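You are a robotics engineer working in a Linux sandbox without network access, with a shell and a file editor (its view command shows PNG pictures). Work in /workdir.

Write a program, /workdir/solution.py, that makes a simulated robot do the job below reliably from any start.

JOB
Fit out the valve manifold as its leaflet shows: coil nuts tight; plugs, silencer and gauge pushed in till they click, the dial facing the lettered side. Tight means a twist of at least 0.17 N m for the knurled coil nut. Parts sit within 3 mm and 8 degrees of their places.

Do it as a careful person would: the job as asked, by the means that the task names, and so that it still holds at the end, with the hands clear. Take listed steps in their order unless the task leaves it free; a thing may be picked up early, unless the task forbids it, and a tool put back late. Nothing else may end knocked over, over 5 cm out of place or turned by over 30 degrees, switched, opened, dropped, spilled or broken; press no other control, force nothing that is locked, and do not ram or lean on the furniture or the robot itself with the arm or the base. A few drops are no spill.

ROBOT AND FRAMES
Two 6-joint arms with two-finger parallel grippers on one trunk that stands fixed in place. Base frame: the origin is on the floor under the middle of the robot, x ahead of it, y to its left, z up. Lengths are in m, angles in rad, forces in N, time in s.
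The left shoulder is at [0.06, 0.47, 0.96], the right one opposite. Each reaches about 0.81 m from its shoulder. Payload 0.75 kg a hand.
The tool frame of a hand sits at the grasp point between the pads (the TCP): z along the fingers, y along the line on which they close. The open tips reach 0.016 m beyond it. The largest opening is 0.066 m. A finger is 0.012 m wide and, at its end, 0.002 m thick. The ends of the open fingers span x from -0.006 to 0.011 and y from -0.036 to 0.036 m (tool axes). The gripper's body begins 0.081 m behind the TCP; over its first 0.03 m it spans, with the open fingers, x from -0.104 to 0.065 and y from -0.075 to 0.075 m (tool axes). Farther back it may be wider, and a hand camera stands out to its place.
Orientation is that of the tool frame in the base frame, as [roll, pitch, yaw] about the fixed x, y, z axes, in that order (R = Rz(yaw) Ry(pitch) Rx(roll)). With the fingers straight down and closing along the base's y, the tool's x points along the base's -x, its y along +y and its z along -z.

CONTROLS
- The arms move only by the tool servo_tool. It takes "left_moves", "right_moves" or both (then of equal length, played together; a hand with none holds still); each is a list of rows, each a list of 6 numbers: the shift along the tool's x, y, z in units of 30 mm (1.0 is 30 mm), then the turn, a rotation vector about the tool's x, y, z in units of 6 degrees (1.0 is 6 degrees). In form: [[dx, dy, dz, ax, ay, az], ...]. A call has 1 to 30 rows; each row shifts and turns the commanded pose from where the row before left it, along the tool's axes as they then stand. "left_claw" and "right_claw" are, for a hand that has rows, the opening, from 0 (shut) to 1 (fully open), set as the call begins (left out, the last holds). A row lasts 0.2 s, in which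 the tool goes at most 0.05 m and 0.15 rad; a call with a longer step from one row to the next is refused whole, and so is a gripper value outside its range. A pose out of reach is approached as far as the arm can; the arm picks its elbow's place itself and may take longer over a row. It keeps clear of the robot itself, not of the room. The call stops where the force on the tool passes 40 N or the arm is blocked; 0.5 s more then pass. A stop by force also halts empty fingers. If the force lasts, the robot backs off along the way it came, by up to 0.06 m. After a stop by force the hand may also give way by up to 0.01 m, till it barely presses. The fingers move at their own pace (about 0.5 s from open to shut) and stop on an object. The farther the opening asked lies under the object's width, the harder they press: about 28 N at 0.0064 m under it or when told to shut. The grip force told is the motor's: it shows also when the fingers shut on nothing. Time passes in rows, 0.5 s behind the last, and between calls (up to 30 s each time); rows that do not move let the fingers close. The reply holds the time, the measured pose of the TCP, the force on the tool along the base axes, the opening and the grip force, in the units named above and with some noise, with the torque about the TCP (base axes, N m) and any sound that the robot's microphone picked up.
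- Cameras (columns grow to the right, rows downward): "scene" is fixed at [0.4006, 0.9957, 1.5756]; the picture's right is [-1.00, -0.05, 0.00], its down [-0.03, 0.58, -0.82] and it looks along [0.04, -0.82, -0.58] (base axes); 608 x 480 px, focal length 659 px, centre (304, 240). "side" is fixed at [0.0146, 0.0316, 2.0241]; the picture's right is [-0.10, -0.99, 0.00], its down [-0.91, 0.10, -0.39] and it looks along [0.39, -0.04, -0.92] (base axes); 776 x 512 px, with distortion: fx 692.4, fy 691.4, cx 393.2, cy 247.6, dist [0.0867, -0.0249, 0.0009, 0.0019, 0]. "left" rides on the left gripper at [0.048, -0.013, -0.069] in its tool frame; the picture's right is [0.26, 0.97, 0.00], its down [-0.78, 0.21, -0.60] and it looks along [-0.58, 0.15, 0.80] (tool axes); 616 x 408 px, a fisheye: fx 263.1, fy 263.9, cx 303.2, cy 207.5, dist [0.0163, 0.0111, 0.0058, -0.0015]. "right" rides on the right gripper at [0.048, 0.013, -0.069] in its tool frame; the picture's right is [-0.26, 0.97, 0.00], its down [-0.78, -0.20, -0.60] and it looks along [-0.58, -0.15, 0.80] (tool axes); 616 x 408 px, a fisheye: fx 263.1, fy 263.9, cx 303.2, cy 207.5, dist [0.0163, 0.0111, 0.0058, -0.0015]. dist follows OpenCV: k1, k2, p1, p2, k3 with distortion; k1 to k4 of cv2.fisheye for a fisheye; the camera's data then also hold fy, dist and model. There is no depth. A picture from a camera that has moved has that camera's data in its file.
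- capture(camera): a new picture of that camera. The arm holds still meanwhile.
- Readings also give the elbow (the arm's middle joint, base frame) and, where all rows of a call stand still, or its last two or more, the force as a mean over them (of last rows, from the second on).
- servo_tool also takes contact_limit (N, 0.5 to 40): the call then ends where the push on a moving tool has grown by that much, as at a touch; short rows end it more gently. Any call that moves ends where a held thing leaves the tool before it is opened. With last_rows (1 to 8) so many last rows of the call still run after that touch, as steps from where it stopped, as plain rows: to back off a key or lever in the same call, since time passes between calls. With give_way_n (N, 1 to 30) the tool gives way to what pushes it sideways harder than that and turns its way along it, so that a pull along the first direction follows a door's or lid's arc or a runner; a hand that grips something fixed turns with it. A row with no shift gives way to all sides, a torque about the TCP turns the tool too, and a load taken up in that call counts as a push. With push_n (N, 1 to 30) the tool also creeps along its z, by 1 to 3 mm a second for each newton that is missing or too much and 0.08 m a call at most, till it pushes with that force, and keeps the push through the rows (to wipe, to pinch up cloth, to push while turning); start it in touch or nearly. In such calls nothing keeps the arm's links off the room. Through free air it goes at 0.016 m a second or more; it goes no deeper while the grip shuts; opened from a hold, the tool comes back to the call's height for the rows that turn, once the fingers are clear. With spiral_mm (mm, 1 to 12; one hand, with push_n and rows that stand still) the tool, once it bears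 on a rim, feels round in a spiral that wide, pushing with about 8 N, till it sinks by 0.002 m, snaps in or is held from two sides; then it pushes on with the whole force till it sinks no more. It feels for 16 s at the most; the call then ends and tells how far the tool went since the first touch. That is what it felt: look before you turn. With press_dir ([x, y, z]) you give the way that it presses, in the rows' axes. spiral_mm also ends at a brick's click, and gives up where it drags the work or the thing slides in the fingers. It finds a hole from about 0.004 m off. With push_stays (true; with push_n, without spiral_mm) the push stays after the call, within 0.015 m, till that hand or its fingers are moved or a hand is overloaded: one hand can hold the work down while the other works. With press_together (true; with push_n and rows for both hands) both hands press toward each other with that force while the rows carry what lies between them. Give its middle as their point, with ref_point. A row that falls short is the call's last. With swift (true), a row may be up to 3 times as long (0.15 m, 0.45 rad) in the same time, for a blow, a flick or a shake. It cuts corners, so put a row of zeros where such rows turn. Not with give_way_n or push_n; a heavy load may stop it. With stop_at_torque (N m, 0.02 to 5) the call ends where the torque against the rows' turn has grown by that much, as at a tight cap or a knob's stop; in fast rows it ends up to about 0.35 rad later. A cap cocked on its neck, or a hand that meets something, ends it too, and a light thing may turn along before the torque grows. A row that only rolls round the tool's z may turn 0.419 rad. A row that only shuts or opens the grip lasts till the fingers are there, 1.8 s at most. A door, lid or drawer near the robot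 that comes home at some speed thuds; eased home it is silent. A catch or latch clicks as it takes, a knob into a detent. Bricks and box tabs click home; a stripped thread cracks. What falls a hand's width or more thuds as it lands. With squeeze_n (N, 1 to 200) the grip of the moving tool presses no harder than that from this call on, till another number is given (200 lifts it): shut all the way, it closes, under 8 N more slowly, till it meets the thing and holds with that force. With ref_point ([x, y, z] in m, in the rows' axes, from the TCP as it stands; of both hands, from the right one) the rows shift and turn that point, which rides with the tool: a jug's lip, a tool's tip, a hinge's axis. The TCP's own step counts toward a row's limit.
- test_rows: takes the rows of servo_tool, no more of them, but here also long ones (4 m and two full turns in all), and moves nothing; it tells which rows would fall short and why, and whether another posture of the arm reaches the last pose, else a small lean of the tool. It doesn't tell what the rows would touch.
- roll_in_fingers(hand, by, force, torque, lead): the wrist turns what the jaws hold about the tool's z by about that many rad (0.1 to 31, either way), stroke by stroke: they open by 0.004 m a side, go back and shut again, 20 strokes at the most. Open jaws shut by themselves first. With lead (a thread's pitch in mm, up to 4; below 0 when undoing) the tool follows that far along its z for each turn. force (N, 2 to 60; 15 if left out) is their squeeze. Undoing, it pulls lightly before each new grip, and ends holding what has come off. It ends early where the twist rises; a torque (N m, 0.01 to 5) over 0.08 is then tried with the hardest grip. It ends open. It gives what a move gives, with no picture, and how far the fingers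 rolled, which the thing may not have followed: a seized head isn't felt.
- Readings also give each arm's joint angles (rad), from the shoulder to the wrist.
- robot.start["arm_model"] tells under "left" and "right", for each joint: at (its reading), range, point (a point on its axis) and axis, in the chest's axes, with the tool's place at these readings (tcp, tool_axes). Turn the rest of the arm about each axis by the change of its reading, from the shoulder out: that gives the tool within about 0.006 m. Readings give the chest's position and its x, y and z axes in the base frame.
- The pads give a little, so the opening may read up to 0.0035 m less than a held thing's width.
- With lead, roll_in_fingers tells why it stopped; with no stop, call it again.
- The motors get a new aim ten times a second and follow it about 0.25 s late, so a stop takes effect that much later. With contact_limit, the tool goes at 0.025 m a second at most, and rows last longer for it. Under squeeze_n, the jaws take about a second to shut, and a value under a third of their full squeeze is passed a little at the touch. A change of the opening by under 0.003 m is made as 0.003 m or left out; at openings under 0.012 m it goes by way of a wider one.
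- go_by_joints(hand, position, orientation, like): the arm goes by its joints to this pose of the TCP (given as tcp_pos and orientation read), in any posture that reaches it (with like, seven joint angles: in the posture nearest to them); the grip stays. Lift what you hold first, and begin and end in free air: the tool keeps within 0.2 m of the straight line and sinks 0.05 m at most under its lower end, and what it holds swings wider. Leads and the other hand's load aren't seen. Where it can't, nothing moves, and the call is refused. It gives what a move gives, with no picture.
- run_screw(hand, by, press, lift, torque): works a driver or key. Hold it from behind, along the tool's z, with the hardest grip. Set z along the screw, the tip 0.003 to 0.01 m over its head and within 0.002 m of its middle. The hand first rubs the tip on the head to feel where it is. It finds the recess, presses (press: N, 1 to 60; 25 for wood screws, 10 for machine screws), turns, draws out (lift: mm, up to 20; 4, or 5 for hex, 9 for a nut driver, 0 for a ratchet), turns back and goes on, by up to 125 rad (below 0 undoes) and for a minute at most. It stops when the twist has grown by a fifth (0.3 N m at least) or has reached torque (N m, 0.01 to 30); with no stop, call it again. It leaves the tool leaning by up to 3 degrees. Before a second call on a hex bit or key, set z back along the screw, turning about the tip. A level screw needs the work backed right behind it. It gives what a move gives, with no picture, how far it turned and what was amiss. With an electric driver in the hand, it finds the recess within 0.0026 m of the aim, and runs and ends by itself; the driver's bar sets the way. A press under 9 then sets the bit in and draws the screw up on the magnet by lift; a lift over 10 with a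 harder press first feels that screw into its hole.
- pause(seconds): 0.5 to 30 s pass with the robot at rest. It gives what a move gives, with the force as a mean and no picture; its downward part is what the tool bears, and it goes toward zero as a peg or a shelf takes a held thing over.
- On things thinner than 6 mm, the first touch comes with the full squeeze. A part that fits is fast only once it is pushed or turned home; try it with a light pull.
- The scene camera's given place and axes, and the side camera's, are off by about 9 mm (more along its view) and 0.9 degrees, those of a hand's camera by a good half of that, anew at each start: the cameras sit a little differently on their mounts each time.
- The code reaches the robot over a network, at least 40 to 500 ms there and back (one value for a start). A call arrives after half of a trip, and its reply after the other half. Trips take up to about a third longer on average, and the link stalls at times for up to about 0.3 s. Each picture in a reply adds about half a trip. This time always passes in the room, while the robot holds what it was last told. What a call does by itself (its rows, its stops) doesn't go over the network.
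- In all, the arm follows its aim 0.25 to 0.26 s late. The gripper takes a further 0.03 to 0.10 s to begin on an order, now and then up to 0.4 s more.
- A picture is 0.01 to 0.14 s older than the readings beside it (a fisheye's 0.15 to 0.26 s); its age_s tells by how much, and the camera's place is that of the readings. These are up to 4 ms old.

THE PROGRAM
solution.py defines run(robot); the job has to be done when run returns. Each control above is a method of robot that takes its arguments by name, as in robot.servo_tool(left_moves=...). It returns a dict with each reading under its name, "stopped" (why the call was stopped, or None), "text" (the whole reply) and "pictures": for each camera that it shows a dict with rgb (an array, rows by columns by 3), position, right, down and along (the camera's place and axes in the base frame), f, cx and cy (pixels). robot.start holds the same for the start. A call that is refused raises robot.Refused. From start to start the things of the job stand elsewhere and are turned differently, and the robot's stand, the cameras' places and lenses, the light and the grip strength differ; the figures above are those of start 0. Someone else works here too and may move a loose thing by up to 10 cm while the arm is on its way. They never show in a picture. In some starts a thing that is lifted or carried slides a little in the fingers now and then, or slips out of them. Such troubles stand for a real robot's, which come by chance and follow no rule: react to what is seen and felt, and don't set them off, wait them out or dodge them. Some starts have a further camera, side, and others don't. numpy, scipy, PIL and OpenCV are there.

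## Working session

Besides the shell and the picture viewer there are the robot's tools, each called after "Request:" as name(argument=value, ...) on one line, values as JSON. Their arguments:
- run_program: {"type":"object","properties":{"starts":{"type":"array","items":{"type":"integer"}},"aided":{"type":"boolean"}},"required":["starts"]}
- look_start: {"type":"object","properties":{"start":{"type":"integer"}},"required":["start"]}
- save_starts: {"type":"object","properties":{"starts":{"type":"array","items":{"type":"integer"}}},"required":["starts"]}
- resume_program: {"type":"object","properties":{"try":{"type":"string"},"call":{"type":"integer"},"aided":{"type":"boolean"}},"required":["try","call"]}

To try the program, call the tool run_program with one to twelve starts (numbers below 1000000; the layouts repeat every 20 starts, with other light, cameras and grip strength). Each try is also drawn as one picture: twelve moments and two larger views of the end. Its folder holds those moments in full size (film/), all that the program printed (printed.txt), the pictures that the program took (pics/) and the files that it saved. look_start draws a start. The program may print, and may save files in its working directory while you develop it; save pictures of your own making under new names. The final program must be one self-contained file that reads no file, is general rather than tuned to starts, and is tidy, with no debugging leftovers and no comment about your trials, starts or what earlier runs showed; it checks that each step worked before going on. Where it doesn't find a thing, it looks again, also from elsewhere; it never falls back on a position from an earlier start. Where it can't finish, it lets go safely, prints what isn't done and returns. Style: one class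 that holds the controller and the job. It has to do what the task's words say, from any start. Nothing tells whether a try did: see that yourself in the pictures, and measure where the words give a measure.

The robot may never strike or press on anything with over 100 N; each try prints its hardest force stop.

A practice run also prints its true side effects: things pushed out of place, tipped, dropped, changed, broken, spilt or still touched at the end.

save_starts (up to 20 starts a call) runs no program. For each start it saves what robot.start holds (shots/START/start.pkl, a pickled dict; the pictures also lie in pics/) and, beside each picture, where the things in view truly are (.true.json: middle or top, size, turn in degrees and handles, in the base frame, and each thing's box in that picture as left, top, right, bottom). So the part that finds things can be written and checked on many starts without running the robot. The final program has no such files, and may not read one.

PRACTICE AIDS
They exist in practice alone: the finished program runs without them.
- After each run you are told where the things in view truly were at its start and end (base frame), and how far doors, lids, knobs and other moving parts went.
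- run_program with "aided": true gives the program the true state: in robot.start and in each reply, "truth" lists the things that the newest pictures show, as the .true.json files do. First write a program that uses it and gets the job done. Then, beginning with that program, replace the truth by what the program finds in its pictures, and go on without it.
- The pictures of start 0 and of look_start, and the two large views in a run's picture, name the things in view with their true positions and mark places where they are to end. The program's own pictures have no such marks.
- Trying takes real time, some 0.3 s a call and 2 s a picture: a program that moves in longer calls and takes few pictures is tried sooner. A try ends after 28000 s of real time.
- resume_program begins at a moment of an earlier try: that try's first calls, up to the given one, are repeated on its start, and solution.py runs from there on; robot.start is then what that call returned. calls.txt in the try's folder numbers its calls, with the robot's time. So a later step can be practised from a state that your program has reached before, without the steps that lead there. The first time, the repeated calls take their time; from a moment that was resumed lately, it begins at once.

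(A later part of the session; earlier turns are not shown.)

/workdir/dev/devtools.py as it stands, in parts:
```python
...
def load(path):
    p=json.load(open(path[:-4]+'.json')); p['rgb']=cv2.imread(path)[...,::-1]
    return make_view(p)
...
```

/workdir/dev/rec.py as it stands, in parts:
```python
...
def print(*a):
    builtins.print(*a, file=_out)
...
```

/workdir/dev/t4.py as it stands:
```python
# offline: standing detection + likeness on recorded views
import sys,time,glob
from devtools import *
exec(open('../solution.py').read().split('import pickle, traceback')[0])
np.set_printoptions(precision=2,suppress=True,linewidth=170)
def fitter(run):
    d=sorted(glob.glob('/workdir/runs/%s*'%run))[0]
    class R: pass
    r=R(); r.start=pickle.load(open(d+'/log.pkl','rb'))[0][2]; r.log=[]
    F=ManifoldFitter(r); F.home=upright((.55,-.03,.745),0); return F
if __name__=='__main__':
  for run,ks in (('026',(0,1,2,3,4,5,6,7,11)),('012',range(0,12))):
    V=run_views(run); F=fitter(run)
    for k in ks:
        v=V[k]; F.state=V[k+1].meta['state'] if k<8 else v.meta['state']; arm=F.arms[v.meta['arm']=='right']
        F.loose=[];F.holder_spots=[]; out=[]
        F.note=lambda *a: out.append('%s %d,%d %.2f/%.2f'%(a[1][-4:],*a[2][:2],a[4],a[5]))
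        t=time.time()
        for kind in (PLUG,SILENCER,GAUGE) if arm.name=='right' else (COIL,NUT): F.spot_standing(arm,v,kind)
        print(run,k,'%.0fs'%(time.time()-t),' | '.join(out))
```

```bash
cd /workdir/dev; cat kin.py ctl.py; cat xq.py xt.py tr.sh
```

```text
# ---------------------------------------------------------------- the arms

JOINTS = [0, 1, 3, 4, 5, 6]  # the third listed joint never turns
DOWN = np.diag([-1.0, 1.0, -1.0])
TIP = 16.6 * MM  # from the TCP to the fingertips
STRAIGHT_ELBOW, STRAIGHT_WRIST = 0.21, 0.12  # the least bends with which the arm stays under control
SOFTNESS = np.array([6.4, 3, 2.4, 13, 13, 60]) / 1000  # of each joint, in rad per N m
OPEN = 66 * MM
CLEAR, PARKED = 0.14, 0.25  # heights over the mat: at which the TCP passes over everything, and at which it waits
SLIDING_FORCE, LIFT = 8.0, 3.5  # N for each hand: to slide the bare manifold, and to lighten it meanwhile
NEAR_HOME = 35 * MM  # how near to its first place the manifold is put back
LEAN_COST = 15  # in choosing a grasp, for each rad by which the hand leans
# Where the manifold has to lie for the left and for the right hand to reach its stems, and its ports, from above.
STEM_STATIONS, PORT_STATIONS = [(0.405, 0.11), (0.405, -0.105)], [(0.405, 0.11), (0.425, -0.065)]
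STROKE = 2.9  # how far the last joint turns to either side
TIGHT = 0.21  # N m: the twist asked for, and what the joint's friction may add to its reading
# In x and y from the manifold's first place: the middle and the half size of the area in which its parts
# are looked for, and spots on either side where one may be set down.
WORK_AREA = (-0.025, 0.0), (0.2, 0.42)
FREE_SPOTS = [(-0.13, 0.285), (0.02, 0.285), (-0.13, 0.22), (-0.06, 0.285), (0.02, 0.22), (-0.06, 0.22)]


def forward(arm, joints):
    """The tool's pose at these joint angles, and its motion for each joint."""
    pose, points, axes = np.eye(4), [], []
    for point, axis, angle in zip(arm.points, arm.axes, joints - arm.zero):
        points.append(apply(pose, point))
        axes.append(pose[:3, :3] @ axis)
        rotation = turn(axis * angle)
        pose = pose @ frame(point - rotation @ point, rotation)
    pose = pose @ arm.tool
    return pose, np.hstack([np.cross(axes, pose[:3, 3] - points), axes]).T


def solve(arm, goal, joints):
    """Joint angles near the given ones that reach the goal; None if there are none."""
    joints = np.array(joints, float)
    for _ in range(40):
        pose, rates = forward(arm, joints)
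        miss = np.r_[goal[:3, 3] - pose[:3, 3], turn_of(goal[:3, :3] @ pose[:3, :3].T)]
        if np.abs(miss).max() < 1e-6:
            return joints
        step = np.linalg.solve(rates.T @ rates + 1e-6 * np.eye(6), rates.T @ miss)
        joints += step / max(1, np.abs(step[:5]).max() / 0.4)
        joints[2] = max(joints[2], STRAIGHT_ELBOW)
    return None


def bearing(arm, point):
    """The direction from the shoulder to a point, seen from above."""
    return np.arctan2(point[1] - arm.points[0, 1], point[0] - arm.points[0, 0])


def play(arm, joints):
    """How far the command runs ahead of each joint when that turns backward and forward."""
    reach = np.linalg.norm((forward(arm, joints)[0][:3, 3] - arm.points[0])[:2])
    return MM * np.array([[-2.5, -63 * reach, -6, -4.5, -6, -4.5], [2.5, 15 * reach, 9, 2.5, 1, 4.5]])


def rows_for(arm, aims):
    """The rows that take the arm's command through these joint angles, each with the angles it leads to."""
    commanded, rows = forward(arm, arm.aim)[0], []
    for aim in aims:
        aim = np.r_[aim[:2], max(aim[2], STRAIGHT_ELBOW), aim[3:]]
        step = step_of(inverse(commanded) @ forward(arm, aim)[0])
        count = int(max(np.linalg.norm(step[:3]) / 0.045, np.linalg.norm(step[3:]) / 0.14)) + 1
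        for share in np.arange(1, count + 1) / count:
            part = inverse(nudge(step * (share - 1 / count))) @ nudge(step * share)
            rows.append(((step_of(part) / np.repeat([30 * MM, 6 * DEG], 3)).tolist(), aim))
        commanded = commanded @ nudge(step)
    return rows


def hand_axes(yaw, lean=0.0):
    """Fingers down with the camera looking along yaw, then leant so that they point that way."""
    return turn([0, 0, yaw]) @ turn([0, -lean, 0]) @ DOWN


# ---------------------------------------------------------------- grasps

def reaching(spot, floor, past=5 * MM):
    """The tool's pose with the fingertips just past a spot (a pose), and kept above a floor."""
    tool = spot @ frame((0, 0, past - TIP))
    corners = apply(tool, [(-6 * MM, 0, TIP), (11 * MM, 0, TIP)])
    return raised(tool, max(floor - corners[:, 2].min(), 0))


def grasps(kind, pose):
    """The proper ways to take a part as it lies: its pose, the tool's pose on it, the width, and a rank."""
    standing, floor, poses = tilt(pose) < 30 * DEG, lowest(kind.shape, pose), [pose]
    if kind.round and abs(pose[2, 2]) > 0.7:
        poses = [pose @ upright((0, 0, 0), yaw) for yaw in YAWS]
    elif kind.round:
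        poses = [pose @ upright((0, 0, 0), np.arctan2(pose[2, 1], pose[2, 0]) + yaw) for yaw in (0, np.pi)]
    for pose, (rank, (yaw, offset, width)) in product(poses, enumerate(kind.grips)):
        for lean in np.arange(-180, 180, 10 if standing else 5) * DEG:
            tool = pose @ frame((offset, 0, kind.waist), hand_axes(yaw, lean))
            if tilt(tool) > 125 * DEG and abs(tool[2, 1]) < 0.4:
                tool = reaching(tool, floor + 3 * MM) if standing else reaching(tool, floor + MM, 7 * MM)
                yield Record(pose=pose, grasp=inverse(pose) @ tool, width=width, rank=rank, rough=False)


def rough_grasps(kind, pose, chance):
    """Ways to get hold of a part from any side and anywhere along it, just to move it elsewhere."""
    points = np.vstack([apply(pose, part.edges[:, :3]) for part in kind.whole])
    for along in (kind.waist, kind.height - 3 * MM, -5 * MM if kind.tube else 3 * MM):
        for yaw, lean in product(YAWS, np.array([0, 15, 29, 36, 43, 50]) * DEG):
            tool = reaching(frame(apply(pose, along * UP), hand_axes(yaw, lean)), points[:, 2].min() + MM)
            x, y, z = apply(inverse(tool), points).T
            between = y[(z < TIP) & (np.abs(x - 3 * MM) < 5 * MM + 0.35 * (TIP - z))]
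            if len(between) and 5 * MM < np.ptp(between) < OPEN - 8 * MM:
                tool = tool @ frame((0, (between.min() + between.max()) / 2, 0))
                rank = (np.ptp(between) + 2 * abs(along - kind.waist)) / (4 * MM) + 3 * chance.random()
                yield Record(pose=pose, grasp=inverse(pose) @ tool, width=np.ptp(between), rank=rank, rough=True)


def best_move(ease, ways, places, spare, most_lean=55 * DEG):
    """The best of the ways to take a part, with so much spare room between the fingers, and to set it at
    one of the places (pose, cost); None if there is none."""
    best = None
    ups, costs = np.reshape([pose[2, :3] for pose, _ in places], (-1, 3)), np.array([cost for _, cost in places])
    for way in sorted(ways, key=lambda way: -tilt(way.pose @ way.grasp)):
        leans = np.arccos(np.clip(-ups @ way.grasp[:3, 2], -1, 1))
        least = np.where(leans < most_lean, costs + LEAN_COST * leans, np.inf)
        start = way.rank + LEAN_COST * (np.pi - tilt(way.pose @ way.grasp))
        for index in np.argsort(least):
            if start + least[index] >= (np.inf if best is None else best.cost - 0.5):
                break
            start = way.rank + ease(way.pose @ way.grasp, way.width + spare)
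            if np.isfinite(start):
                cost = start + costs[index] + ease(places[index][0] @ way.grasp, way.width + 8 * MM)
                if cost < (np.inf if best is None else best.cost):
                    best = Record(cost=cost, end=places[index][0], opening=way.width + spare, **vars(way))
    return best


class Trouble(Exception):
    """A step did not go as it should."""


class ManifoldFitter:
    """Drives the two arms by what their cameras see, and fits out the manifold."""

    def __init__(self, robot):
        self.robot = robot
        self.arms = [self.make_arm(name, index) for index, name in enumerate(("left", "right"))]
        self.body = manifold_shape()
        self.seats = leaflet()
        self.loose, self.holder_spots, self.taken = [], [], Counter()
        self.shaken = False
        self.home = self.lost_at = None
        # What is estimated: six joint offsets for each arm, then the manifold's x, y, z and yaw.
        # Until the manifold is seen, the mat is taken to lie well under the hands.
        self.state = np.r_[np.zeros(14), min(robot.start[arm.name + "_tcp_pos"][2] for arm in self.arms) - PARKED, 0]
        self.doubt = np.diag(np.r_[np.tile([0.015, 0.015, 0.02, 0.05, 0.05, 0.07], 2), 0.1, 0.1, 0.1, 0.5] ** 2)

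    # ------------------------------------------------------------ readings

    def make_arm(self, name, index):
        start = self.robot.start
        model, chest = start["arm_model"][name], frame(start["chest position"], np.array(start["chest axes"]).T)
        arm = Record(
            name=name, index=index, offsets=slice(6 * index, 6 * index + 6), zero=np.array(model["at"])[JOINTS],
            limits=np.array(model["range"])[JOINTS].T, points=apply(chest, model["point"])[JOINTS],
            axes=unit(np.array(model["axis"])[JOINTS] @ chest[:3, :3].T),
            tool=chest @ frame(model["tcp"], Rotation.from_matrix(np.array(model["tool_axes"]).T).as_matrix()),
            straining=False, held=None)
        self.read(arm, start)
        arm.aim = arm.joints
        # The tool's pose in the frame of its camera.
        arm.mount = inverse(make_view(start["pictures"][name]).pose) @ forward(arm, arm.joints)[0]
        arm.mount_doubt = spread((4, 4, 6), 0.4)
        return arm

    def read(self, arm, reply):
        axes = Rotation.from_euler("xyz", reply[arm.name + "_orientation"]).as_matrix()
        joints = np.array(reply[arm.name + "_joint angles"])[JOINTS]
        exact = solve(arm, frame(reply[arm.name + "_tcp_pos"], axes), joints)
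        arm.joints = joints if exact is None else exact
        arm.opening = reply[arm.name + "_gripper_width"]
        arm.force = np.array(reply[arm.name + "_wrist_force"])

    def pose(self, arm):
        """Where the tool truly is, as far as the joint offsets are known."""
        return forward(arm, arm.joints + self.state[arm.offsets])[0]

    def manifold(self):
        return upright(self.state[12:15], self.state[15])

    def fitted(self):
        return [seat for seat in self.seats if seat.filled]

    # ------------------------------------------------------------ motion

    def order(self, control, **arguments):
        """Make one call, and keep track of where each arm's command now lies."""
        reply = getattr(self.robot, control)(**arguments)
        for arm in self.arms:
            self.read(arm, reply)
            if reply["stopped"] and arm.name + "_moves" in arguments:
                arm.aim = arm.joints
            elif not arm.straining:
                arm.aim = arm.joints + np.clip(arm.aim - arm.joints, *play(arm, arm.joints))
        self.note_call(control, arguments, reply)
        for arm in self.arms:
            if arm.held is not None and "snap" in str(reply.get("heard")):
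                arm.held.clicked = True
            if arm.held is not None and reply[arm.name + "_gripper_force"] < 8:  # the grip is slack: see how it ends
                self.read(arm, self.robot.pause(seconds=1.5))
            if arm.held is not None and arm.opening < 3.5 * MM:
                name, self.lost_at, arm.held = arm.held.kind.name, self.pose(arm)[:3, 3], None
                raise Trouble("the %s slipped out of the fingers" % name)
        return reply

    def joints_for(self, arm, goal, margin=0.06):
        """The joint readings that put the tool at the goal; None if it is out of easy reach."""
        swing = bearing(arm, goal[:3, 3]) - bearing(arm, arm.tool[:3, 3])
        seed = np.array([arm.zero[0] + arm.axes[0, 2] * swing, 0.6, 1.1, 0, 1.3, 0])
        seed[5] = turn_of(forward(arm, seed)[0][:3, :3].T @ goal[:3, :3])[2]
        joints = solve(arm, goal, seed)
        if joints is None:
            return None
        joints -= self.state[arm.offsets]
        joints[5] = wrap(joints[5])
        inside = np.all((joints > arm.limits[0] + margin) & (joints < arm.limits[1] - margin))
        return joints if inside and min(joints[2] - STRAIGHT_ELBOW, joints[4] - STRAIGHT_WRIST) > margin else None

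    def reach(self, arm, goal):
        joints = self.joints_for(arm, goal, margin=0.02)
        if joints is None:
            raise Trouble("a place is out of the %s arm's reach" % arm.name)
        return joints

    def path(self, arm, goals, stride):
        """Joint readings along straight lines through the goals."""
        offsets, path = self.state[arm.offsets], [arm.joints]
        for goal in goals:
            first, last = path[-1], self.reach(arm, goal)
            origin = forward(arm, first + offsets)[0][:3, 3]
            count = int(max(np.linalg.norm(goal[:3, 3] - origin) / stride, np.abs(last - first).max() / 0.12)) + 1
            for share in np.arange(1, count + 1) / count:
                seed = first + share * (last - first) + offsets
                between = frame(origin + share * (goal[:3, 3] - origin), forward(arm, seed)[0][:3, :3])
                joints = solve(arm, between, seed)
                path.append((seed if joints is None else joints) - offsets)
        return path[1:]

    def drive(self, *plans, rest=0, **options):
        """Lead the commands of one or both arms through lists of joint angles. Returns the last reply."""
        tracks = [(arm, rows_for(arm, aims)) for arm, aims in plans]
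        length = max(len(rows) for _, rows in tracks) + rest
        for first in range(0, length, 30):
            for arm, rows in tracks:
                some = (rows + [([0.0] * 6, rows[-1][1])] * length)[first:min(first + 30, length)]
                options[arm.name + "_moves"], arm.aim = [row for row, _ in some], some[-1][1]
            reply = self.order("servo_tool", **options)
            if reply["stopped"]:
                break
        return reply

    def move(self, arm, *goals, stride=0.025, free=False, **options):
        """Go through the goals, with each joint's command led by its play. Returns the last reply.
        In free air, the joints that have come a long way one way end at that edge of their play."""
        joints, slack, run, aims = arm.joints, arm.aim - arm.joints, np.zeros(6), []
        for following in self.path(arm, goals, stride):
            low, high = play(arm, following)
            change = np.where(np.abs(following - joints) > 1e-3, following - joints, 0)
            slack = np.where(change > 0, high, np.where(change < 0, low, np.clip(slack, low, high)))
            joints, run = joints + change, np.where(change * run < 0, change, run + change)
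            aims.append(following + slack)
        reply = self.drive((arm, aims), **options)
        if free and not reply["stopped"]:
            arm.aim = np.where(np.abs(run) > 0.01, arm.joints + slack, arm.aim)
        return reply

    def go(self, arm, *goals, **options):
        """A move through free air."""
        reply = self.move(arm, *goals, free=True, **options)
        if arm.held is None and "held thing" in (reply["stopped"] or ""):  # the fingers have merely lost touch
            reply = self.move(arm, *goals, free=True, **options)
        if reply["stopped"]:
            raise Trouble("the %s arm was stopped: %s" % (arm.name, reply["stopped"]))

    def relax(self, arm, **options):
        """Put each joint's command in the middle of its play, so that the hand presses on nothing."""
        self.drive((arm, [arm.joints + play(arm, arm.joints).mean(0)]), rest=1, **options)

    def grip(self, arm, opening, rows=2, **options):
        claw = float(np.clip(opening / OPEN, 0, 1))
        options.update({arm.name + "_moves": [[0.0] * 6] * rows, arm.name + "_claw": claw})
        return self.order("servo_tool", **options)

    def above(self, arm, pose, height):
        """The pose, raised; and drawn toward the shoulder, if it would be out of reach."""
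        inward = turn([0, 0, bearing(arm, pose[:3, 3])]) @ [-5 * MM, 0, 0]
        poses = [frame(count * inward + height * UP) @ pose for count in range(12)]
        return next((pose for pose in poses if self.joints_for(arm, pose, margin=0.03) is not None), poses[0])

    def travel(self, arm, goal, opening=None):
        """Rise above everything on the mat, cross over and come down to the goal."""
        level, here = self.state[14] + CLEAR, self.pose(arm)
        corners = [self.above(arm, pose, level - pose[2, 3]) for pose in (here, goal) if pose[2, 3] < level]
        claw = {} if opening is None else {arm.name + "_claw": float(min(opening / OPEN, 1))}
        self.go(arm, *corners, goal, rest=1, **claw)

    # ------------------------------------------------------------ seeing

    def look(self, arm):
        """A picture from the hand, with the camera's true pose and what the hand hides."""
        view = make_view(self.robot.capture(camera=arm.name)["pictures"][arm.name])
        self.place_view(arm, view)
        self.note_view(arm, view)
        return view

    def place_view(self, arm, view):
        view.pose = self.pose(arm) @ inverse(arm.mount)
        view.covers = moved(finger_shape(arm.opening), arm.mount)

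    def learn_mount(self, arm, view):
        """Find where the camera sits on the hand, from the outline of the fingers."""
        variants = [frame((0, 0, depth * MM)) @ arm.mount for depth in range(-16, 17, 4)]
        fit = locate(view, finger_shape(arm.opening), arm.mount, arm.mount_doubt, radius=30, variants=variants,
                     tries=5, reaches=(4, 3, 2, 6, 4, 3, 2, 1.5))
        self.note("mount", fit.support, step_of(inverse(arm.mount) @ fit.pose) * 1000)
        if fit.support > 0.6:
            arm.mount = fit.pose
            self.place_view(arm, view)
        if fit.support > 0.87:
            arm.mount_doubt = fit.covariance + spread(0.3, 0.02)

    def mounted(self):
        """The fitted parts, in the manifold's frame."""
        return [solid for seat in self.fitted() for solid in moved(seat.kind.shape, seat.pose)]

    def solids(self, without=None):
        """The loose parts and their holder, in the room's frame."""
        solids = [solid for part in self.loose if part is not without for solid in moved(part.kind.shape, part.pose)]
        if self.holder_spots:
            low, high = np.min(self.holder_spots, 0) - HOLDER_RIM, np.max(self.holder_spots, 0) + HOLDER_RIM
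            low[2], high[2] = low[2] - PLUG.waits, low[2] - 3 * MM
            solids.append(box(*np.c_[low, high] / MM, UNSEEN, spacing=10))
        return solids

    def obstacles(self, without=None):
        return self.solids(without) + moved(self.body + self.mounted(), self.manifold())

    def covers(self, view, without=None):
        """Everything that may hide a part from the camera, in the camera's frame."""
        return view.covers + moved(self.obstacles(without), inverse(view.pose))

    def see_manifold(self, arm, view):
        """The manifold's pose as this picture shows it, or None. It also improves the estimates."""
        covers = view.covers + moved(self.solids(), inverse(view.pose))
        if arm.held is not None:
            covers += moved(arm.held.kind.shape, arm.mount @ arm.held.pose)
        guess, mounted = inverse(view.pose) @ self.manifold(), self.mounted()

        def fit_near(pose):
            around = covers + moved(mounted, pose)
            rough = locate(view, self.body, pose, spread(8, 2), around, radius=16)
            return refine(view, self.body, rough.pose, pose, spread(8, 2), around, reaches=(3, 2))

        fit = fit_near(guess)
        if fit.support < 0.65:
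            whole = self.body + mounted
            variants = [guess @ upright((x * MM, 0, 0), yaw * DEG) for x in (-12, 0, 12) for yaw in range(-8, 9, 4)]
            others = (locate(view, whole, guess, spread(15, 4), covers, radius=40, variants=variants, tries=3),
                      find_manifold(view, view.pose, whole, view.covers))
            fit = max([fit] + [fit_near(other.pose) for other in others if other and other.support > 0.55],
                      key=lambda fit: fit.support)
        self.note_fit("manifold", view, self.body, fit.pose, covers + moved(mounted, fit.pose), fit)
        if fit.support < 0.55 or fit.count < 100:
            return None
        self.absorb(arm, arm.mount, fit)
        self.place_view(arm, view)
        return view.pose @ fit.pose

    def absorb(self, arm, mount, fit):
        """A Kalman step on the joint offsets and the manifold's place, from one sight of it."""
        sight, prior = inverse(mount) @ fit.pose, self.state.copy()

        def miss(state):
            tool = forward(arm, arm.joints + state[arm.offsets])[0]
            return step_of(inverse(upright(state[12:15], state[15])) @ tool @ sight)

        lever = np.stack([step_of(inverse(sight) @ nudge(1e-6 * e) @ sight) for e in np.eye(6)], 1) / 1e-6
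        noise = 4 * fit.covariance + lever @ spread(1.0, 0.25) @ lever.T
        loose = np.diag(np.r_[np.zeros(12), 0.05, 0.05, 0, 0.3] ** 2)
        for doubt in (self.doubt, self.doubt + loose):
            state = prior
            for _ in range(3):
                rates = np.stack([miss(state + 1e-6 * e) - miss(state) for e in np.eye(16)], 1) / 1e-6
                surprise = rates @ (state - prior) - miss(state)
                weight = np.linalg.inv(rates @ doubt @ rates.T + noise)
                gain = doubt @ rates.T @ weight
                state = prior + gain @ surprise
            self.note("absorb", surprise @ weight @ surprise, state[arm.offsets] * 1000, state[12:] * 1000)
            if surprise @ weight @ surprise < 25:
                self.state, self.doubt = state, doubt - gain @ rates @ doubt
                return


def run(robot):
    self = ManifoldFitter(robot)
    rng = np.random.default_rng(int(robot.start['pictures']['scene']['rgb'].sum()) % 100000)
    target = int(rng.choice([0, 2, 3, 4, 5, 5, 5, 6, 8, 9]))
    print('VARIANT', self.seats[target].name)
    state, line_up = dict(done=False), self.line_up

    def dropping(arm, turned):
        if not state['done'] and len(self.fitted()) == target:
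            state['done'] = True
            side = np.sign(arm.points[0, 1])
            spot = np.array([rng.uniform(0.42, 0.45), -side * rng.uniform(0.10, 0.15), self.state[14] + 0.05])
            for lean in np.arange(10, 60, 5) * DEG:
                goal = frame(spot, hand_axes(bearing(arm, spot), lean))
                if self.joints_for(arm, goal, 0.1) is not None:
                    break
            self.travel(arm, goal)
            print('DROP', arm.held.kind.name, np.round(self.pose(arm)[:3, 3] * 1000), round(lean / DEG))
            held, arm.held = arm.held, None
            self.grip(arm, arm.opening + 10 * MM); arm.held = held
            self.grip(arm, 0, rows=4)
        return line_up(arm, turned)
    self.line_up = dropping
    self.work()


def run(robot):
    ManifoldFitter(robot).work()
# troubles of a batch of runs
for d in /workdir/runs/$1*; do echo "== $(basename $d) $(grep -h VARIANT $d/dbg.txt | head -1) snaps $(grep -c 'heard: snap' $d/dbg.txt) stops $(grep -c 'passed its limit' $d/dbg.txt)"; grep -n "^DROP\|^FAILED\|ROUGH\|^fitting\|^putting\|^clearing\|^survey\|^finding\|Given\|Not done\|Error\|heard: [^s]" $d/dbg.txt | sed 's/ #\([0-9]*\)\[\([0-9]*\).*heard/ #\1 heard/' | cut -c1-110 | head -${2:-14}; done
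```

```bash
cd /workdir/dev; cat det.py; cat devtools.py t13.py
```

```text
# ---------------------------------------------------------------- finding things in a whole picture

def blue_spots(view):
    """The middles of the blue patches in a picture, largest first."""
    red, green, blue = cv2.split(cv2.GaussianBlur(view.rgb, (0, 0), 1.0))
    mask = (blue - red > 0.33 * blue + 6) & (blue > 1.05 * green)
    _, _, stats, _ = cv2.connectedComponentsWithStats(mask.astype(np.uint8))
    stats = sorted((s for s in stats[1:] if s[4] >= 8), key=lambda s: -s[4])[:14]
    return np.array([s[:2] + (s[2:4] - 1) / 2 for s in stats]).reshape(-1, 2)


def find_manifold(view, camera, shape, covers=()):
    """The manifold's pose in the camera's frame, from its row of blue rings; None if it isn't there."""
    spots = blue_spots(view)
    if len(spots) < 3:
        return None
    rings = np.array([(x, y, PORT_TOP) for x, y, _ in PORTS.values()]) * MM
    sights = rays(view, spots) @ camera[:3, :3].T
    below = np.flatnonzero(sights[:, 2] < -0.15)
    guesses = []
    for i, j in permutations(below, 2):
        first, last = sights[i] / -sights[i, 2], sights[j] / -sights[j, 2]
        for a, b in ((0, 3), (0, 2), (1, 3)):
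            height = (rings[a, 1] - rings[b, 1]) / np.linalg.norm(first - last)
            pose = upright((0, 0, 0), np.arctan2(*(first - last)[1::-1]) - np.pi / 2)
            pose[:3, 3] = camera[:3, 3] + height * first - apply(pose, rings[a])
            pose = inverse(camera) @ pose
            expected = project(view, apply(pose, rings))
            misses = np.linalg.norm(expected[:, None] - spots, axis=2).min(1) / np.linalg.norm(spots[i] - spots[j])
            if np.sum(misses < 0.06) >= 3 and 0.04 < height < 1.6:
                guesses.append((np.minimum(misses, 0.06).sum(), pose))
    best = None
    for _, pose in sorted(guesses, key=lambda guess: guess[0])[:4]:
        pivot = frame(rings.mean(0))
        leans = [pose @ pivot @ frame(axes=turn([0, a * DEG, 0])) @ inverse(pivot) for a in (-6, -3, 0, 3, 6)]
        fit = locate(view, shape, pose, spread(15, 5), covers, radius=6, variants=leans)
        fit = refine(view, shape, fit.pose, pose, spread(15, 5), covers)
        if best is None or fit.support > best.support:
            best = fit
        if best.support > 0.75:
            break
    return best if best is not None and best.support > 0.55 else None


def tint_mask(view, tint):
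    """How much each pixel looks like the tint, from 0 to 1."""
    if tint not in view.masks:
        red, green, blue = cv2.split(cv2.GaussianBlur(view.rgb, (0, 0), 1.0) + 4)
        if tint == RED:
            share = (1 - np.maximum(green, blue) / red - 0.25) / 0.2
        elif tint == BRASS:
            share = np.minimum((1 - blue / green - 0.1) / 0.15, (red / green - 0.88) / 0.1)
            share = np.minimum(share, (green / red - 0.5) / 0.1)
        else:
            share = (0.7 - (view.grey + 4) / np.percentile(view.grey + 4, 70)) / 0.2
        view.masks[tint] = np.clip(share, 0, 1).astype(np.float32)
    return view.masks[tint]


def explained(sights, tint, covers):
    """Which sights (in the camera's frame) end on a known thing of this tint."""
    eye, flat = np.zeros(3), sights.reshape(-1, 3)
    alike = depths([part for part in covers if part.tint == tint], eye, flat, 1.5 * MM)
    others = depths([part for part in covers if part.tint != tint], eye, flat, -1 * MM)
    return (alike < others).reshape(sights.shape[:-1])


def likely_sights(view, kind, level, covers):
    """The directions, likeliest first, of patches with the part's colour and the size it has at that level."""
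    pixels = np.stack(np.meshgrid(np.arange(0, view.size[0], 2), np.arange(0, view.size[1], 2)), -1)
    sights = rays(view, pixels)
    known = cv2.resize(explained(sights, kind.tint, covers).astype(np.float32), tuple(view.size))
    sights = sights @ view.pose[:3, :3].T
    reach = (view.pose[2, 3] - level) / np.maximum(-sights[..., 2], 1e-3)
    radius = view.focal[0] * kind.radius / np.maximum(reach, 0.03)
    mask = tint_mask(view, kind.tint)
    if kind.tint == DARK:  # a dial or a label counts with what surrounds it
        _, labels, stats, _ = cv2.connectedComponentsWithStats((mask == 0).astype(np.uint8), connectivity=4)
        mask = np.maximum(mask, (labels > 0) & (stats[labels, 4] < 5 * radius.max() ** 2))
    mask = mask * (1 - known)

    def ring(share):
        spots = [(pixels + share * radius[..., None] * [np.cos(a), np.sin(a)]).astype(np.float32)
                 for a in np.arange(12) * np.pi / 6]
        return np.mean([cv2.remap(mask, spot, None, cv2.INTER_LINEAR) for spot in spots], 0)

    scores = cv2.GaussianBlur((ring(0.5) + 2 * ring(0.85)) / 3 - 0.7 * ring(1.7), (0, 0), 1.5)
    scores[(reach > 0.5) | ~in_picture(view, pixels, 12)] = 0
    rows, columns = np.nonzero((scores >= cv2.dilate(scores, np.ones((9, 9), np.uint8))) & (scores > 0.15))
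    return sights[rows, columns][np.argsort(-scores[rows, columns])]


def likeness(view, shape, pose, covers):
    """How much of a shape (pose in the camera's frame) has its own colours in the picture."""
    solids, eye = moved([part for part in shape if part.tint < ANY], pose), np.zeros(3)
    corners = project(view, np.vstack([part.edges[:, :3] for part in solids]))
    pixels = np.stack(np.meshgrid(*np.linspace(corners.min(0), corners.max(0), 18).T), -1).reshape(-1, 2)
    sights = rays(view, pixels)
    entries = np.array([entry(part, eye, sights) for part in solids])
    own = np.flatnonzero((entries.min(0) < depths(covers, eye, sights, 1.0 * MM)) & in_picture(view, pixels))
    columns, rows = np.rint(pixels[own]).astype(int).T
    tints, grey = np.array([part.tint for part in solids])[entries.argmin(0)[own]], view.grey[rows, columns] + 4
    shares = np.zeros(len(own))
    for tint in set(tints) - {LIGHT}:
        shares[tints == tint] = tint_mask(view, tint)[rows, columns][tints == tint]
    if np.any(tints == DARK):  # dials and labels are light by comparison with their housings, unless both glare
        lightness = grey / np.median(grey[tints == DARK])
        shares = np.where(tints == LIGHT, np.clip(lightness - 2, 0.5 * (grey > 250), 1), shares)
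    return float(np.mean(shares)) if len(own) else 0.0


def fit_part(view, shape, guesses, shift, angle, covers, radius=12, alike=0.6):
    """Fit a part near the best of some guesses. These, and the doubts (mm, degrees), are in the room's axes.
    The support is marked down where less than the share `alike` of the part has its own colours."""
    variants = [inverse(view.pose) @ guess for guess in guesses]
    found = [match + (pose,) for pose in variants for match in slide(view, shape, pose, radius, covers, 2)]
    fits = []
    for _, pose, variant in sorted(found, key=lambda match: -match[0])[:3 + len(guesses) // 8]:
        axes = np.kron(np.eye(2), (view.pose @ variant)[:3, :3])
        fit = refine(view, shape, pose, variant, axes.T @ spread(shift, angle) @ axes, covers)
        like = likeness(view, shape, fit.pose, covers)
        fit.merit = fit.support * like * fit.count ** 0.25
        fit.support *= min(like / alike, 1)
        fits.append(fit)
    best = max(fits, key=lambda fit: fit.merit, default=None)
    if best is None or best.count < 20:
        return Record(pose=guesses[0], support=0.0, merit=0.0, count=0)
    best.pose = view.pose @ best.pose
    return best


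def fit_fallen(view, kind, spot, covers):
    """Fit a part that lies over a spot: on one of its sides, or else leaning in whatever way."""
    guesses = [resting(kind, rest, spot, yaw) for rest in kind.rests
               for yaw in YAWS[:1 if kind.round and abs(rest[2, 2]) > 0.9 else None]]
    best = fit_part(view, kind.whole, guesses, (15, 15, 5), (6, 6, 15), covers, radius=20)
    middle, chance = frame(kind.waist * UP), np.random.default_rng(0)
    for scatter in (90, 30, 15, 10):
        if best.support < 0.8 and (scatter == 90 or best.support > 0.25):
            turns = chance.normal(0, scatter * DEG, (30 + scatter * (1 if kind.round else 3), 3))
            guesses = [best.pose @ middle @ frame(axes=turn(vector)) @ inverse(middle) for vector in turns]
            fit = fit_part(view, kind.whole, guesses, (15, 15, 10), 20, covers, radius=16)
            best = max(best, fit, key=lambda fit: fit.merit)
    return best


def face_shades(view, pose, points, normal, covers, least_slant, tint=LIGHT):
    """The picture's brightness (or other tint) at points (mm) on a part's face; None unless that is in plain sight."""
    pose = inverse(view.pose) @ pose
    points = apply(pose, points * MM)
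    middle, pixels = points.reshape(-1, 3).mean(0), project(view, points)
    if (np.linalg.norm(middle) > 0.2 or -unit(middle) @ pose[:3, :3] @ normal < np.sin(least_slant)
            or not in_picture(view, pixels).all() or hidden(covers, np.zeros(3), points.reshape(-1, 3)).mean() > 0.1):
        return None
    return map_coordinates(view.channels[tint] + 4, [pixels[..., 1], pixels[..., 0]], order=1)


def label_inverted(view, pose, covers):
    """Whether a coil's label sits low and has the gap in its writing on the wrong side."""
    y, z = np.meshgrid(np.arange(-8, 8.1, 0.5), np.arange(9, 25, 0.5))
    shades = face_shades(view, pose, np.stack([np.full_like(y, -15.8), y, z], -1), [-1, 0, 0], covers, 10 * DEG)
    if shades is None:
        return False
    writing = (z > 13) & (z < 20)
    gap = shades[writing & (np.abs(y + 2.2) < 0.6)].mean() - shades[writing & (np.abs(y - 2.2) < 0.6)].mean()
    return gap + shades[z > 21.5].mean() - shades[z < 12].mean() < -0.2 * np.ptp(shades)


def nut_inverted(view, pose, covers):
    """Whether a nut shows its collar where its smooth top should be, or the reverse."""
    angle, radius = np.meshgrid(YAWS, np.arange(5.8, 10.4, 0.3))
    ring = np.stack([radius * np.cos(angle), radius * np.sin(angle), np.full_like(angle, 13.3)], -1)
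    for facing, smooth in ((pose, True), (pose @ NUT.flip, False)):
        shades = face_shades(view, facing, ring, UP, covers, 35 * DEG)
        if shades is not None:
            trend = np.polynomial.polynomial.polyfit(radius[:, 0], shades, 1)
            roughness = np.std(shades - trend[0] - trend[1] * radius, 0) / shades.mean(0)
            return (np.median(roughness) < 0.025) != smooth
    return False


def needle(view, pose, covers):
    """What the place of a gauge's dial shows: None unless that is in plain sight; else whether it has a red needle,
    and the gauge's pose, turned about the dial's axis to suit that needle."""
    grid = np.stack(np.meshgrid(*[np.arange(-15, 15.1, 0.4)] * 2), -1).reshape(-1, 2)
    grid = grid[np.linalg.norm(grid, axis=1) < 15]
    points = np.c_[np.zeros(len(grid)), grid] + DIAL
    reds, greys = (face_shades(view, pose, points, [-1, 0, 0], covers, 20 * DEG, tint) for tint in (RED, LIGHT))
    if reds is None:
        return None
    redness = (reds - 4 - np.median(reds - 4) * greys / np.median(greys)) / np.median(greys)
    weights = np.clip(redness - 0.4 * redness.max(), 0, None) + 1e-9
    (across, along), axes = np.linalg.eigh(np.cov(grid.T, aweights=weights))
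    y, z = axes[:, 1] * np.sign(axes[:, 1] @ np.average(grid, 0, weights))
    roll = frame(DIAL * MM, turn([np.arctan2(z, y) - NEEDLE, 0, 0])) @ frame(-DIAL * MM)
    return Record(found=redness.max() > 0.05 and across < 1.8 and 4 < along < 30, pose=pose @ roll)


def gauge_reversed(view, pose, covers):
    """Whether a gauge shows its dial where its back should be, or the reverse; None if it shows neither."""
    for facing, dial in ((pose, True), (pose @ GAUGE.flip, False)):
        shown = needle(view, facing, covers)
        if shown is not None:
            return bool(shown.found) != dial
    return None


def right_way_round(view, kind, pose, covers):
    """The pose, flipped if the part's markings show that it lies the other way round."""
    test = {COIL.name: label_inverted, NUT.name: nut_inverted, GAUGE.name: gauge_reversed}.get(kind.name)
    return pose @ kind.flip if test and test(view, pose, covers) else pose

from core import *
import json, pickle
np.set_printoptions(precision=2,suppress=True,linewidth=170)
def load(path):
    p=json.load(open(path[:-4]+'.json')); p['rgb']=cv2.imread(path)[...,::-1]
    return make_view(p)
COL=[(255,255,0),(0,255,0),(0,255,255),(255,255,255),(255,0,255),(0,128,255)]
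def draw(view,seens,sc=3,gain=1.0,rot=True,crop=None):
    im=cv2.resize(np.clip(view.rgb[...,::-1]*gain,0,255).astype(np.uint8),None,fx=sc,fy=sc,interpolation=cv2.INTER_CUBIC)
    for s in seens:
        for p,t in zip(s.pixels,s.tints):
            q=(p+0.5)*sc-0.5
            cv2.circle(im,(int(round(q[0]*16)),int(round(q[1]*16))),14,COL[t],-1,cv2.LINE_AA,4)
    if crop is not None:
        P=np.vstack([s.pixels for s in seens]); a=np.maximum(P.min(0)-crop,0); b=np.minimum(P.max(0)+crop,view.size)
        im=im[int(a[1]*sc):int(b[1]*sc),int(a[0]*sc):int(b[0]*sc)]
    return cv2.rotate(im,cv2.ROTATE_180) if rot and view.model=='fisheye' else im
def tile(ims,out,cols=2):
    H=max(i.shape[0] for i in ims);W=max(i.shape[1] for i in ims)
    ims=[cv2.copyMakeBorder(i,0,H-i.shape[0],0,W-i.shape[1],0) for i in ims]
    while len(ims)%cols: ims.append(ims[0]*0)
    cv2.imwrite(out,np.vstack([np.hstack(ims[i:i+cols]) for i in range(0,len(ims),cols)]))
def bundle(make,par,views,poses,free,reaches=(6,4,3,2,2),covers=None,verbose=True,posesig=None,extra=None):
    """joint fit of shape parameters and poses (object in camera frame)"""
    par=dict(par); poses=list(poses); p0=list(poses)
    for reach in reaches:
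        sh=make(par); n=len(free); N=n+6*len(views); H=np.zeros((N,N)); g=np.zeros(N); rs=[]
        E0=np.vstack([s.edges for s in sh]); dE=[]
        for k in free:
            for eps in (1e-3,-1e-3):
                E=np.vstack([s.edges for s in make({**par,k:par[k]+eps})])
                if len(E)==len(E0): break
            dE.append((E[:,:3]-E0[:,:3])/eps)
        from scipy.spatial import cKDTree
        tr=cKDTree(E0[:,:3])
        for i,(v,T) in enumerate(zip(views,poses)):
            s=outline(v,sh,T,covers[i] if covers else ()); off,w=match_edges(v,s,reach); idx=tr.query(s.points)[1]
            w=w*np.clip(1-(off/(reach+0.5))**2,0,1)**2/(1+(off/1.0)**2)
            J=np.zeros((len(off),N))
            for j in range(n): J[:,j]=np.sum((project(v,apply(T,s.points+dE[j][idx]*0.01))-s.pixels)*s.normals,1)/0.01
            for j in range(6):
                d=np.zeros(6);d[j]=1e-5
                J[:,n+6*i+j]=np.sum((project(v,apply(T@nudge(d),s.points))-s.pixels)*s.normals,1)/1e-5
            H+=J.T@(J*w[:,None]); g+=J.T@(w*off); rs.append((np.sqrt((w*off**2).sum()/w.sum()),np.mean((w>0.1)&(abs(off)<1))))
            if posesig is not None:
                sl=slice(n+6*i,n+6*i+6); W=np.diag(1/np.array(posesig)**2); H[sl,sl]+=W; g[sl]-=W@step_of(inverse(p0[i])@T)
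        H[np.arange(n),np.arange(n)]+=0.5
        d=np.linalg.solve(H+1e-3*np.eye(N),g)
        for j,k in enumerate(free): par[k]+=d[j]
        poses=[T@nudge(d[n+6*i:n+6*i+6]) for i,T in enumerate(poses)]
    if verbose: print(np.array(rs).T); print({k:round(float(par[k]),2) for k in free})
    return par,poses
def run_views(run):
    import glob
    d=sorted(glob.glob('/workdir/runs/%s*'%run))[0]
    log=pickle.load(open(d+'/log.pkl','rb')); f=open(d+'/views.pkl','rb'); out=[]
    while True:
        try: m=pickle.load(f)
        except EOFError: return out
        v=make_view(log[m['i']][2]['pictures'][m['arm']]); v.pose=m['pose']; v.meta=m
        v.covers=moved(finger_shape(m['opening']),m['mount']); out.append(v)
def run_fits(run):
    """fit number -> (name, world pose, view)"""
    import glob,re
    d=sorted(glob.glob('/workdir/runs/%s*'%run))[0]; V=run_views(run); out={}; call=0
    for l in open(d+'/dbg.txt'):
        m=re.match(r' #(\d+)\[',l)
        if m: call=int(m.group(1))
        m=re.match(r'fit(\d+) (.*) sup (\S+) .*\[(.*)\] \[(.*)\]',l)
        if m:
            v=[v for v in V if v.meta['i']>call][0]
            out[int(m.group(1))]=(m.group(2),frame(np.array(m.group(4).split(),float)*MM,turn(np.array(m.group(5).split(),float)*DEG)),v)
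    return out
from t4 import *
import base64
def restore(run,ck):
    F0=fitter(run); return ManifoldFitter.restore(F0.robot, base64.b64encode(open(sorted(glob.glob('/workdir/runs/%s*'%run))[0]+'/ck_%s.pkl'%ck,'rb').read()))
if __name__=='__main__':
  for run,ck,kind,p,r in (('038_start58','silencerinportR',GAUGE,[604.27,-198.99,775.32],[49.97,79.06,-50.38]),('038_start62','pluginportA',PLUG,[393.16,-104.92,788.74],[24.65,88.87,-23.91])):
    F=restore(run,ck); arm=F.arms[1]
    F.loose=[q for q in F.loose if q.kind is not kind]
    part=Record(kind=kind,pose=frame(np.array(p)*MM,turn(np.array(r)*DEG)),seat=None,disturbed=True)
    print(part.pose, lowest(kind.shape,part.pose), F.state[12:], np.array(F.holder_spots))
    obst=F.solids(part)+moved(F.body,F.manifold())
    for w in F.grasps(part,0):
        tool=w.pose@w.grasp; hand=moved(hand_shape(w.width+.006),tool)
        if F.joints_for(arm,tool) is not None: print(w.rank,round(180-tilt(tool)/DEG),tool[:3,2],'gap %.1f'%(1e3*clearance(hand,obst)),'%.1f'%F.ease(arm,tool,w.width+.006,obst))
```

```bash
cd /workdir/dev; cat t4.py | head -40; cat dbg.py; cat > tq3.py <<'E'
import pickle,numpy as np
s=pickle.load(open('/workdir/shots/0/start.pkl','rb'))
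for n in ('left','right'):
    m=s['arm_model'][n]; print(n,np.round(m['axis'],2).tolist(),np.round(m['tool_axes'],2).tolist(),m['range'])
E
python3 tq3.py
```

```text
# offline: standing detection + likeness on recorded views
import sys,time,glob
from devtools import *
exec(open('../solution.py').read().split('import pickle, traceback')[0])
np.set_printoptions(precision=2,suppress=True,linewidth=170)
def fitter(run):
    d=sorted(glob.glob('/workdir/runs/%s*'%run))[0]
    class R: pass
    r=R(); r.start=pickle.load(open(d+'/log.pkl','rb'))[0][2]; r.log=[]
    F=ManifoldFitter(r); F.home=upright((.55,-.03,.745),0); return F
if __name__=='__main__':
  for run,ks in (('026',(0,1,2,3,4,5,6,7,11)),('012',range(0,12))):
    V=run_views(run); F=fitter(run)
    for k in ks:
        v=V[k]; F.state=V[k+1].meta['state'] if k<8 else v.meta['state']; arm=F.arms[v.meta['arm']=='right']
        F.loose=[];F.holder_spots=[]; out=[]
        F.note=lambda *a: out.append('%s %d,%d %.2f/%.2f'%(a[1][-4:],*a[2][:2],a[4],a[5]))
        t=time.time()
        for kind in (PLUG,SILENCER,GAUGE) if arm.name=='right' else (COIL,NUT): F.spot_standing(arm,v,kind)
        print(run,k,'%.0fs'%(time.time()-t),' | '.join(out))

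    # DEBUG
    def note(self, *a):
        print(*[np.round(x, 2) if isinstance(x, (np.ndarray, float)) else x for x in a])

    def note_call(self, control, arguments, reply):
        assert reply['time'] < 4200, 'TIME CAP'
        extra = {k: v for k, v in arguments.items() if not k.endswith('_moves') and k not in ('hand', 'press_dir')}
        extra = ' '.join('%s=%.2f' % (k.split('_')[-1] if 'claw' in k else k, v) for k, v in extra.items())
        for arm in self.arms:
            if arm.name + '_moves' in arguments or arguments.get('hand') == arm.name:
                self.note(' #%d[%.0f]' % (len(self.robot.log) - 1, reply['time']), arm.name[0], control[:5], len(arguments.get(arm.name + '_moves', [])), extra or '', 'p', np.round(self.pose(arm)[:3, 3] * 1000, 1),
                      'F', np.round(arm.force).astype(int), 'w %.1f' % (arm.opening * 1000), 'g %.0f' % reply[arm.name + '_gripper_force'], 'Tz %.2f' % reply[arm.name + '_wrist_torque'][2], (reply['stopped'] or '')[:90],
                      *['%s: %s' % (k, reply[k]) for k in reply if not k.startswith(('left', 'right', 'chest', 'stop', 'text', 'time', 'pictures'))])

    def note_fit(self, name, view, shape, pose, covers, fit):
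        self.nfit = getattr(self, 'nfit', 0) + 1
        W = view.pose @ pose
        self.note('fit%03d' % self.nfit, name, 'sup', fit.support, getattr(fit, 'like', ''), fit.count, W[:3, 3] * 1000, turn_of(W[:3, :3]) / DEG)
        s = outline(view, shape, pose, covers)
        im = cv2.resize(np.clip(view.rgb[..., ::-1] * 1.3, 0, 255).astype(np.uint8), None, fx=2, fy=2, interpolation=cv2.INTER_CUBIC)
        for p in s.pixels:
            cv2.circle(im, (int((2 * p[0] + .5) * 16), int((2 * p[1] + .5) * 16)), 14, (0, 255, 0), -1, cv2.LINE_AA, 4)
        cv2.imwrite('fit%03d.jpg' % self.nfit, cv2.rotate(im, cv2.ROTATE_180) if view.model == 'fisheye' else im)

    def checkpoint(self, name):
        import pickle
        d = {k: v for k, v in self.__dict__.items() if k not in ('robot', 'body') and not callable(v)}
        class P(pickle.Pickler):
            def persistent_id(s, o):
                return o.name if isinstance(o, Record) and hasattr(o, 'shape') and hasattr(o, 'name') else None
        P(open('ck_%s.pkl' % name, 'wb')).dump(d)
        print('CHECKPOINT', name, 'call', len(self.robot.log) - 1, 'clock', round(time.time() % 10000))

    @classmethod
    def restore(cls, robot, blob):
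        import pickle, base64, io
        class U(pickle.Unpickler):
            def persistent_load(s, n):
                return {k.name: k for k in (COIL, NUT, PLUG, SILENCER, GAUGE)}[n]
        self = cls.__new__(cls)
        self.__dict__.update(U(io.BytesIO(base64.b64decode(blob))).load())
        self.robot, self.body = robot, manifold_shape()
        return self

    def note_view(self, arm, view):
        import pickle
        pickle.dump(dict(i=len(self.robot.log) - 1, arm=arm.name, pose=view.pose, mount=arm.mount, opening=arm.opening, state=self.state.copy(),
                         held=arm.held and (arm.held.kind.name, arm.held.pose)), open('views.pkl', 'ab'))
left [[0.0, 0.0, -1.0], [-0.69, 0.72, 0.0], [0.0, 0.0, 0.0], [-0.69, 0.72, 0.0], [-0.72, -0.69, -0.01], [-0.69, 0.72, 0.0], [0.03, 0.03, 1.0]] [[-1.0, -0.0, 0.03], [-0.0, 1.0, -0.03], [-0.03, -0.03, -1.0]] [[-3.05433, 3.05433], [-1.81514, 1.22173], [0.0, 0.0], [0.03491, 3.10669], [-3.05433, 3.05433], [-1.8326, 2.19911], [-3.05433, 3.05433]]
right [[0.0, 0.0, 1.0], [0.67, 0.74, 0.0], [0.0, 0.0, 0.0], [0.67, 0.74, 0.0], [0.74, -0.67, -0.01], [0.67, 0.74, -0.0], [-0.03, 0.02, -1.0]] [[-1.0, 0.0, 0.03], [0.0, 1.0, 0.02], [-0.03, 0.02, -1.0]] [[-3.05433, 3.05433], [-1.81514, 1.22173], [0.0, 0.0], [0.03491, 3.10669], [-3.05433, 3.05433], [-1.8326, 2.19911], [-3.05433, 3.05433]]
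```

```bash
cd /workdir/dev; cat t29.py | head -50; grep -n -A3 "turned" ../runs/052_start116/dbg.txt | cut -c1-170 | head -70
```

```text
import re,glob,numpy as np,sys,pickle
from scipy.spatial.transform import Rotation as Ro
rows=[]
for d in sorted(sum([glob.glob('/workdir/runs/%s_start*'%r) for r in sys.argv[1:]],[])):
    L=open(d+'/dbg.txt').read().split('\n'); log=pickle.load(open(d+'/log.pkl','rb')); f=open(d+'/views.pkl','rb'); M=[]
    while True:
        try: M.append(pickle.load(f))
        except EOFError: break
    for i,l in enumerate(L):
        if 'stop_at_torque=0.15' in l and (L[i-1].startswith('   at') or L[i-2].startswith('   at')) and 'claw' not in L[i-1]:
            at=lambda l:[float(x) for x in re.findall(r'-?\d+\.?\d*',l)]
            k=i-1 if L[i-1].startswith('   at') else i-2
            a0=np.array(at(L[k])); c0=int(re.match(r' #(\d+)',L[k-1]).group(1)); c1=int(re.match(r' #(\d+)',l).group(1))
            m=[m for m in M if m['i']<c0][-1]; arm=m['arm']
            if not m['held']: continue
            H=m['held'][1]
            def foot(c):
                r=log[c][2]; return (np.array(r[arm+'_tcp_pos'])+Ro.from_euler('xyz',r[arm+'_orientation']).apply(H[:3,3]))*1e3
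            pulls=[]; j=i+1
            while j<len(L)-1 and L[j+1].startswith('   at') and len(pulls)<2: pulls.append(at(L[j+1])); j+=2
            rest=L[j:j+8]
            out='ok' if any('stop_at_torque' in x for x in rest[2:]) and any('claw=0.00' in x for x in rest) else 'OFF' if any("isn't on" in x for x in rest) else 'retry' if any(x.startswith('fit') for x in rest[:4]) else '?'
            dt=foot(c1)-foot(c0); a1=a0+dt
            tcp=np.linalg.norm((np.array(log[c1][2][arm+'_tcp_pos'])-log[c0][2][arm+'_tcp_pos'])[:2])*1e3
            allp=np.array([a0,a1]+pulls)
            rows.append((out,d.split('/')[-1],i,np.hypot(*a0[:2]),np.hypot(*a1[:2]),np.hypot(*dt[:2]),tcp,a0[2],a1[2],np.hypot(*H[:2,3])*1e3,[(round(float(np.hypot(*p[:2])),1),round(p[2],1)) for p in pulls],c1-c0,[round(log[c][2][arm+'_wrist_force'][2]) for c in range(c1,c1+1+len(pulls))]))
pickle.dump(rows,open('/tmp/rows.pkl','wb'))
fmt=lambda r:'%s %s %d xy0 %.1f xy1 %.1f moved %.1f tcp %.1f h0 %.1f h1 %.1f ecc %.1f %s %d F%s'%r
for o in ('OFF','retry','?'):
    for r in rows:
        if r[0]==o: print(fmt(r))
ok=[r for r in rows if r[0]=='ok']; print(len(ok))
for k,n in zip((3,4,5,6,7,8,9),'xy0 xy1 moved tcp h0 h1 ecc'.split()): print(n,np.percentile([r[k] for r in ok],[0,5,25,50,75,90,95,100]).round(1))
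for r in ok:
    if r[4]>3 or r[5]>3 or r[8]>9.3: print(fmt(r))
443:   turned [-4.94 -3.29  8.33]
444- #213[382] l servo 5  p [424.8  66.5 854. ] F [ -6   4 -23] w 22.0 g 32 Tz 0.07 
445- #214[386] l servo 30  p [434.   63.  905.3] F [ 7 -8  2] w 0.0 g 24 Tz 0.01 stopped in row 17 (left hand): the held thing left the tool; the commanded pose is now th
446-fitting the coil nut 1: the coil nut slipped out of the fingers
--
464:   turned [-0.7   0.65  6.18]
465- #223[401] l servo 4  p [440.7  67.  844.7] F [ 1 -1 -9] w 22.0 g 33 Tz 0.04 
466-   at [-1.07  0.93  6.38]
467- #224[402] l servo 2  p [440.8  67.1 844.8] F [-3  1 -4] w 22.0 g 33 Tz 0.02 
--
552:   turned [-4.47 -3.83  7.62]
553- #279[515] l servo 5  p [425.1 125.3 854.6] F [ -8   4 -30] w 22.3 g 33 Tz 0.14 
554- #280[517] l servo 30  p [433.9 123.1 909.1] F [-2  2 -1] w 0.0 g 26 Tz 0.01 stopped in row 5 (left hand): the held thing left the tool; the commanded pose is now the
555-fitting the coil nut 2: the coil nut slipped out of the fingers
--
573:   turned [-0.88  0.8   7.32]
574- #289[534] l servo 4  p [436.8 126.9 844.6] F [-12   8 -19] w 22.0 g 33 Tz 0.13 
575-   at [-1.71  0.79  7.95]
576- #290[535] l servo 2  p [436.9 127.  844.5] F [-2  1 -8] w 22.0 g 33 Tz 0.06 
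--
605:   turned [-1.6   0.89  6.47]
606- #311[571] l servo 4  p [437.8 126.7 845.2] F [ -2   2 -13] w 22.0 g 34 Tz 0.06 
607-   at [-1.96  0.89  6.75]
608- #312[572] l servo 2  p [437.9 126.7 845.2] F [-4  3 -5] w 22.0 g 33 Tz 0.00 
--
675:   turned [-5.9 -2.   6.2]
676- #359[668] l servo 5  p [415.8 183.3 849.9] F [  0  -5 -32] w 22.3 g 33 Tz 0.06 
677- #360[669] l servo 29  p [411.5 189.3 849.8] F [ -2   6 -10] w 22.3 g 33 Tz 0.13 stopped in row 4 (left hand): the force on the tool passed its limit at 40 N (the rea
678-fitting the coil nut 3: the left arm was stopped: stopped in row 4 (left hand): the force on the tool passed its limit at 40 N (the readings are from after the stop);
--
854:   turned [-2.45  1.33  6.91]
855- #464[846] l servo 4  p [410.  172.2 843.8] F [-12   7 -15] w 22.0 g 32 Tz 0.13 
856-   at [-2.9   1.18  7.17]
857- #465[847] l servo 2  p [410.3 172.3 843.8] F [-5  3 -3] w 22.0 g 33 Tz 0.09 
```

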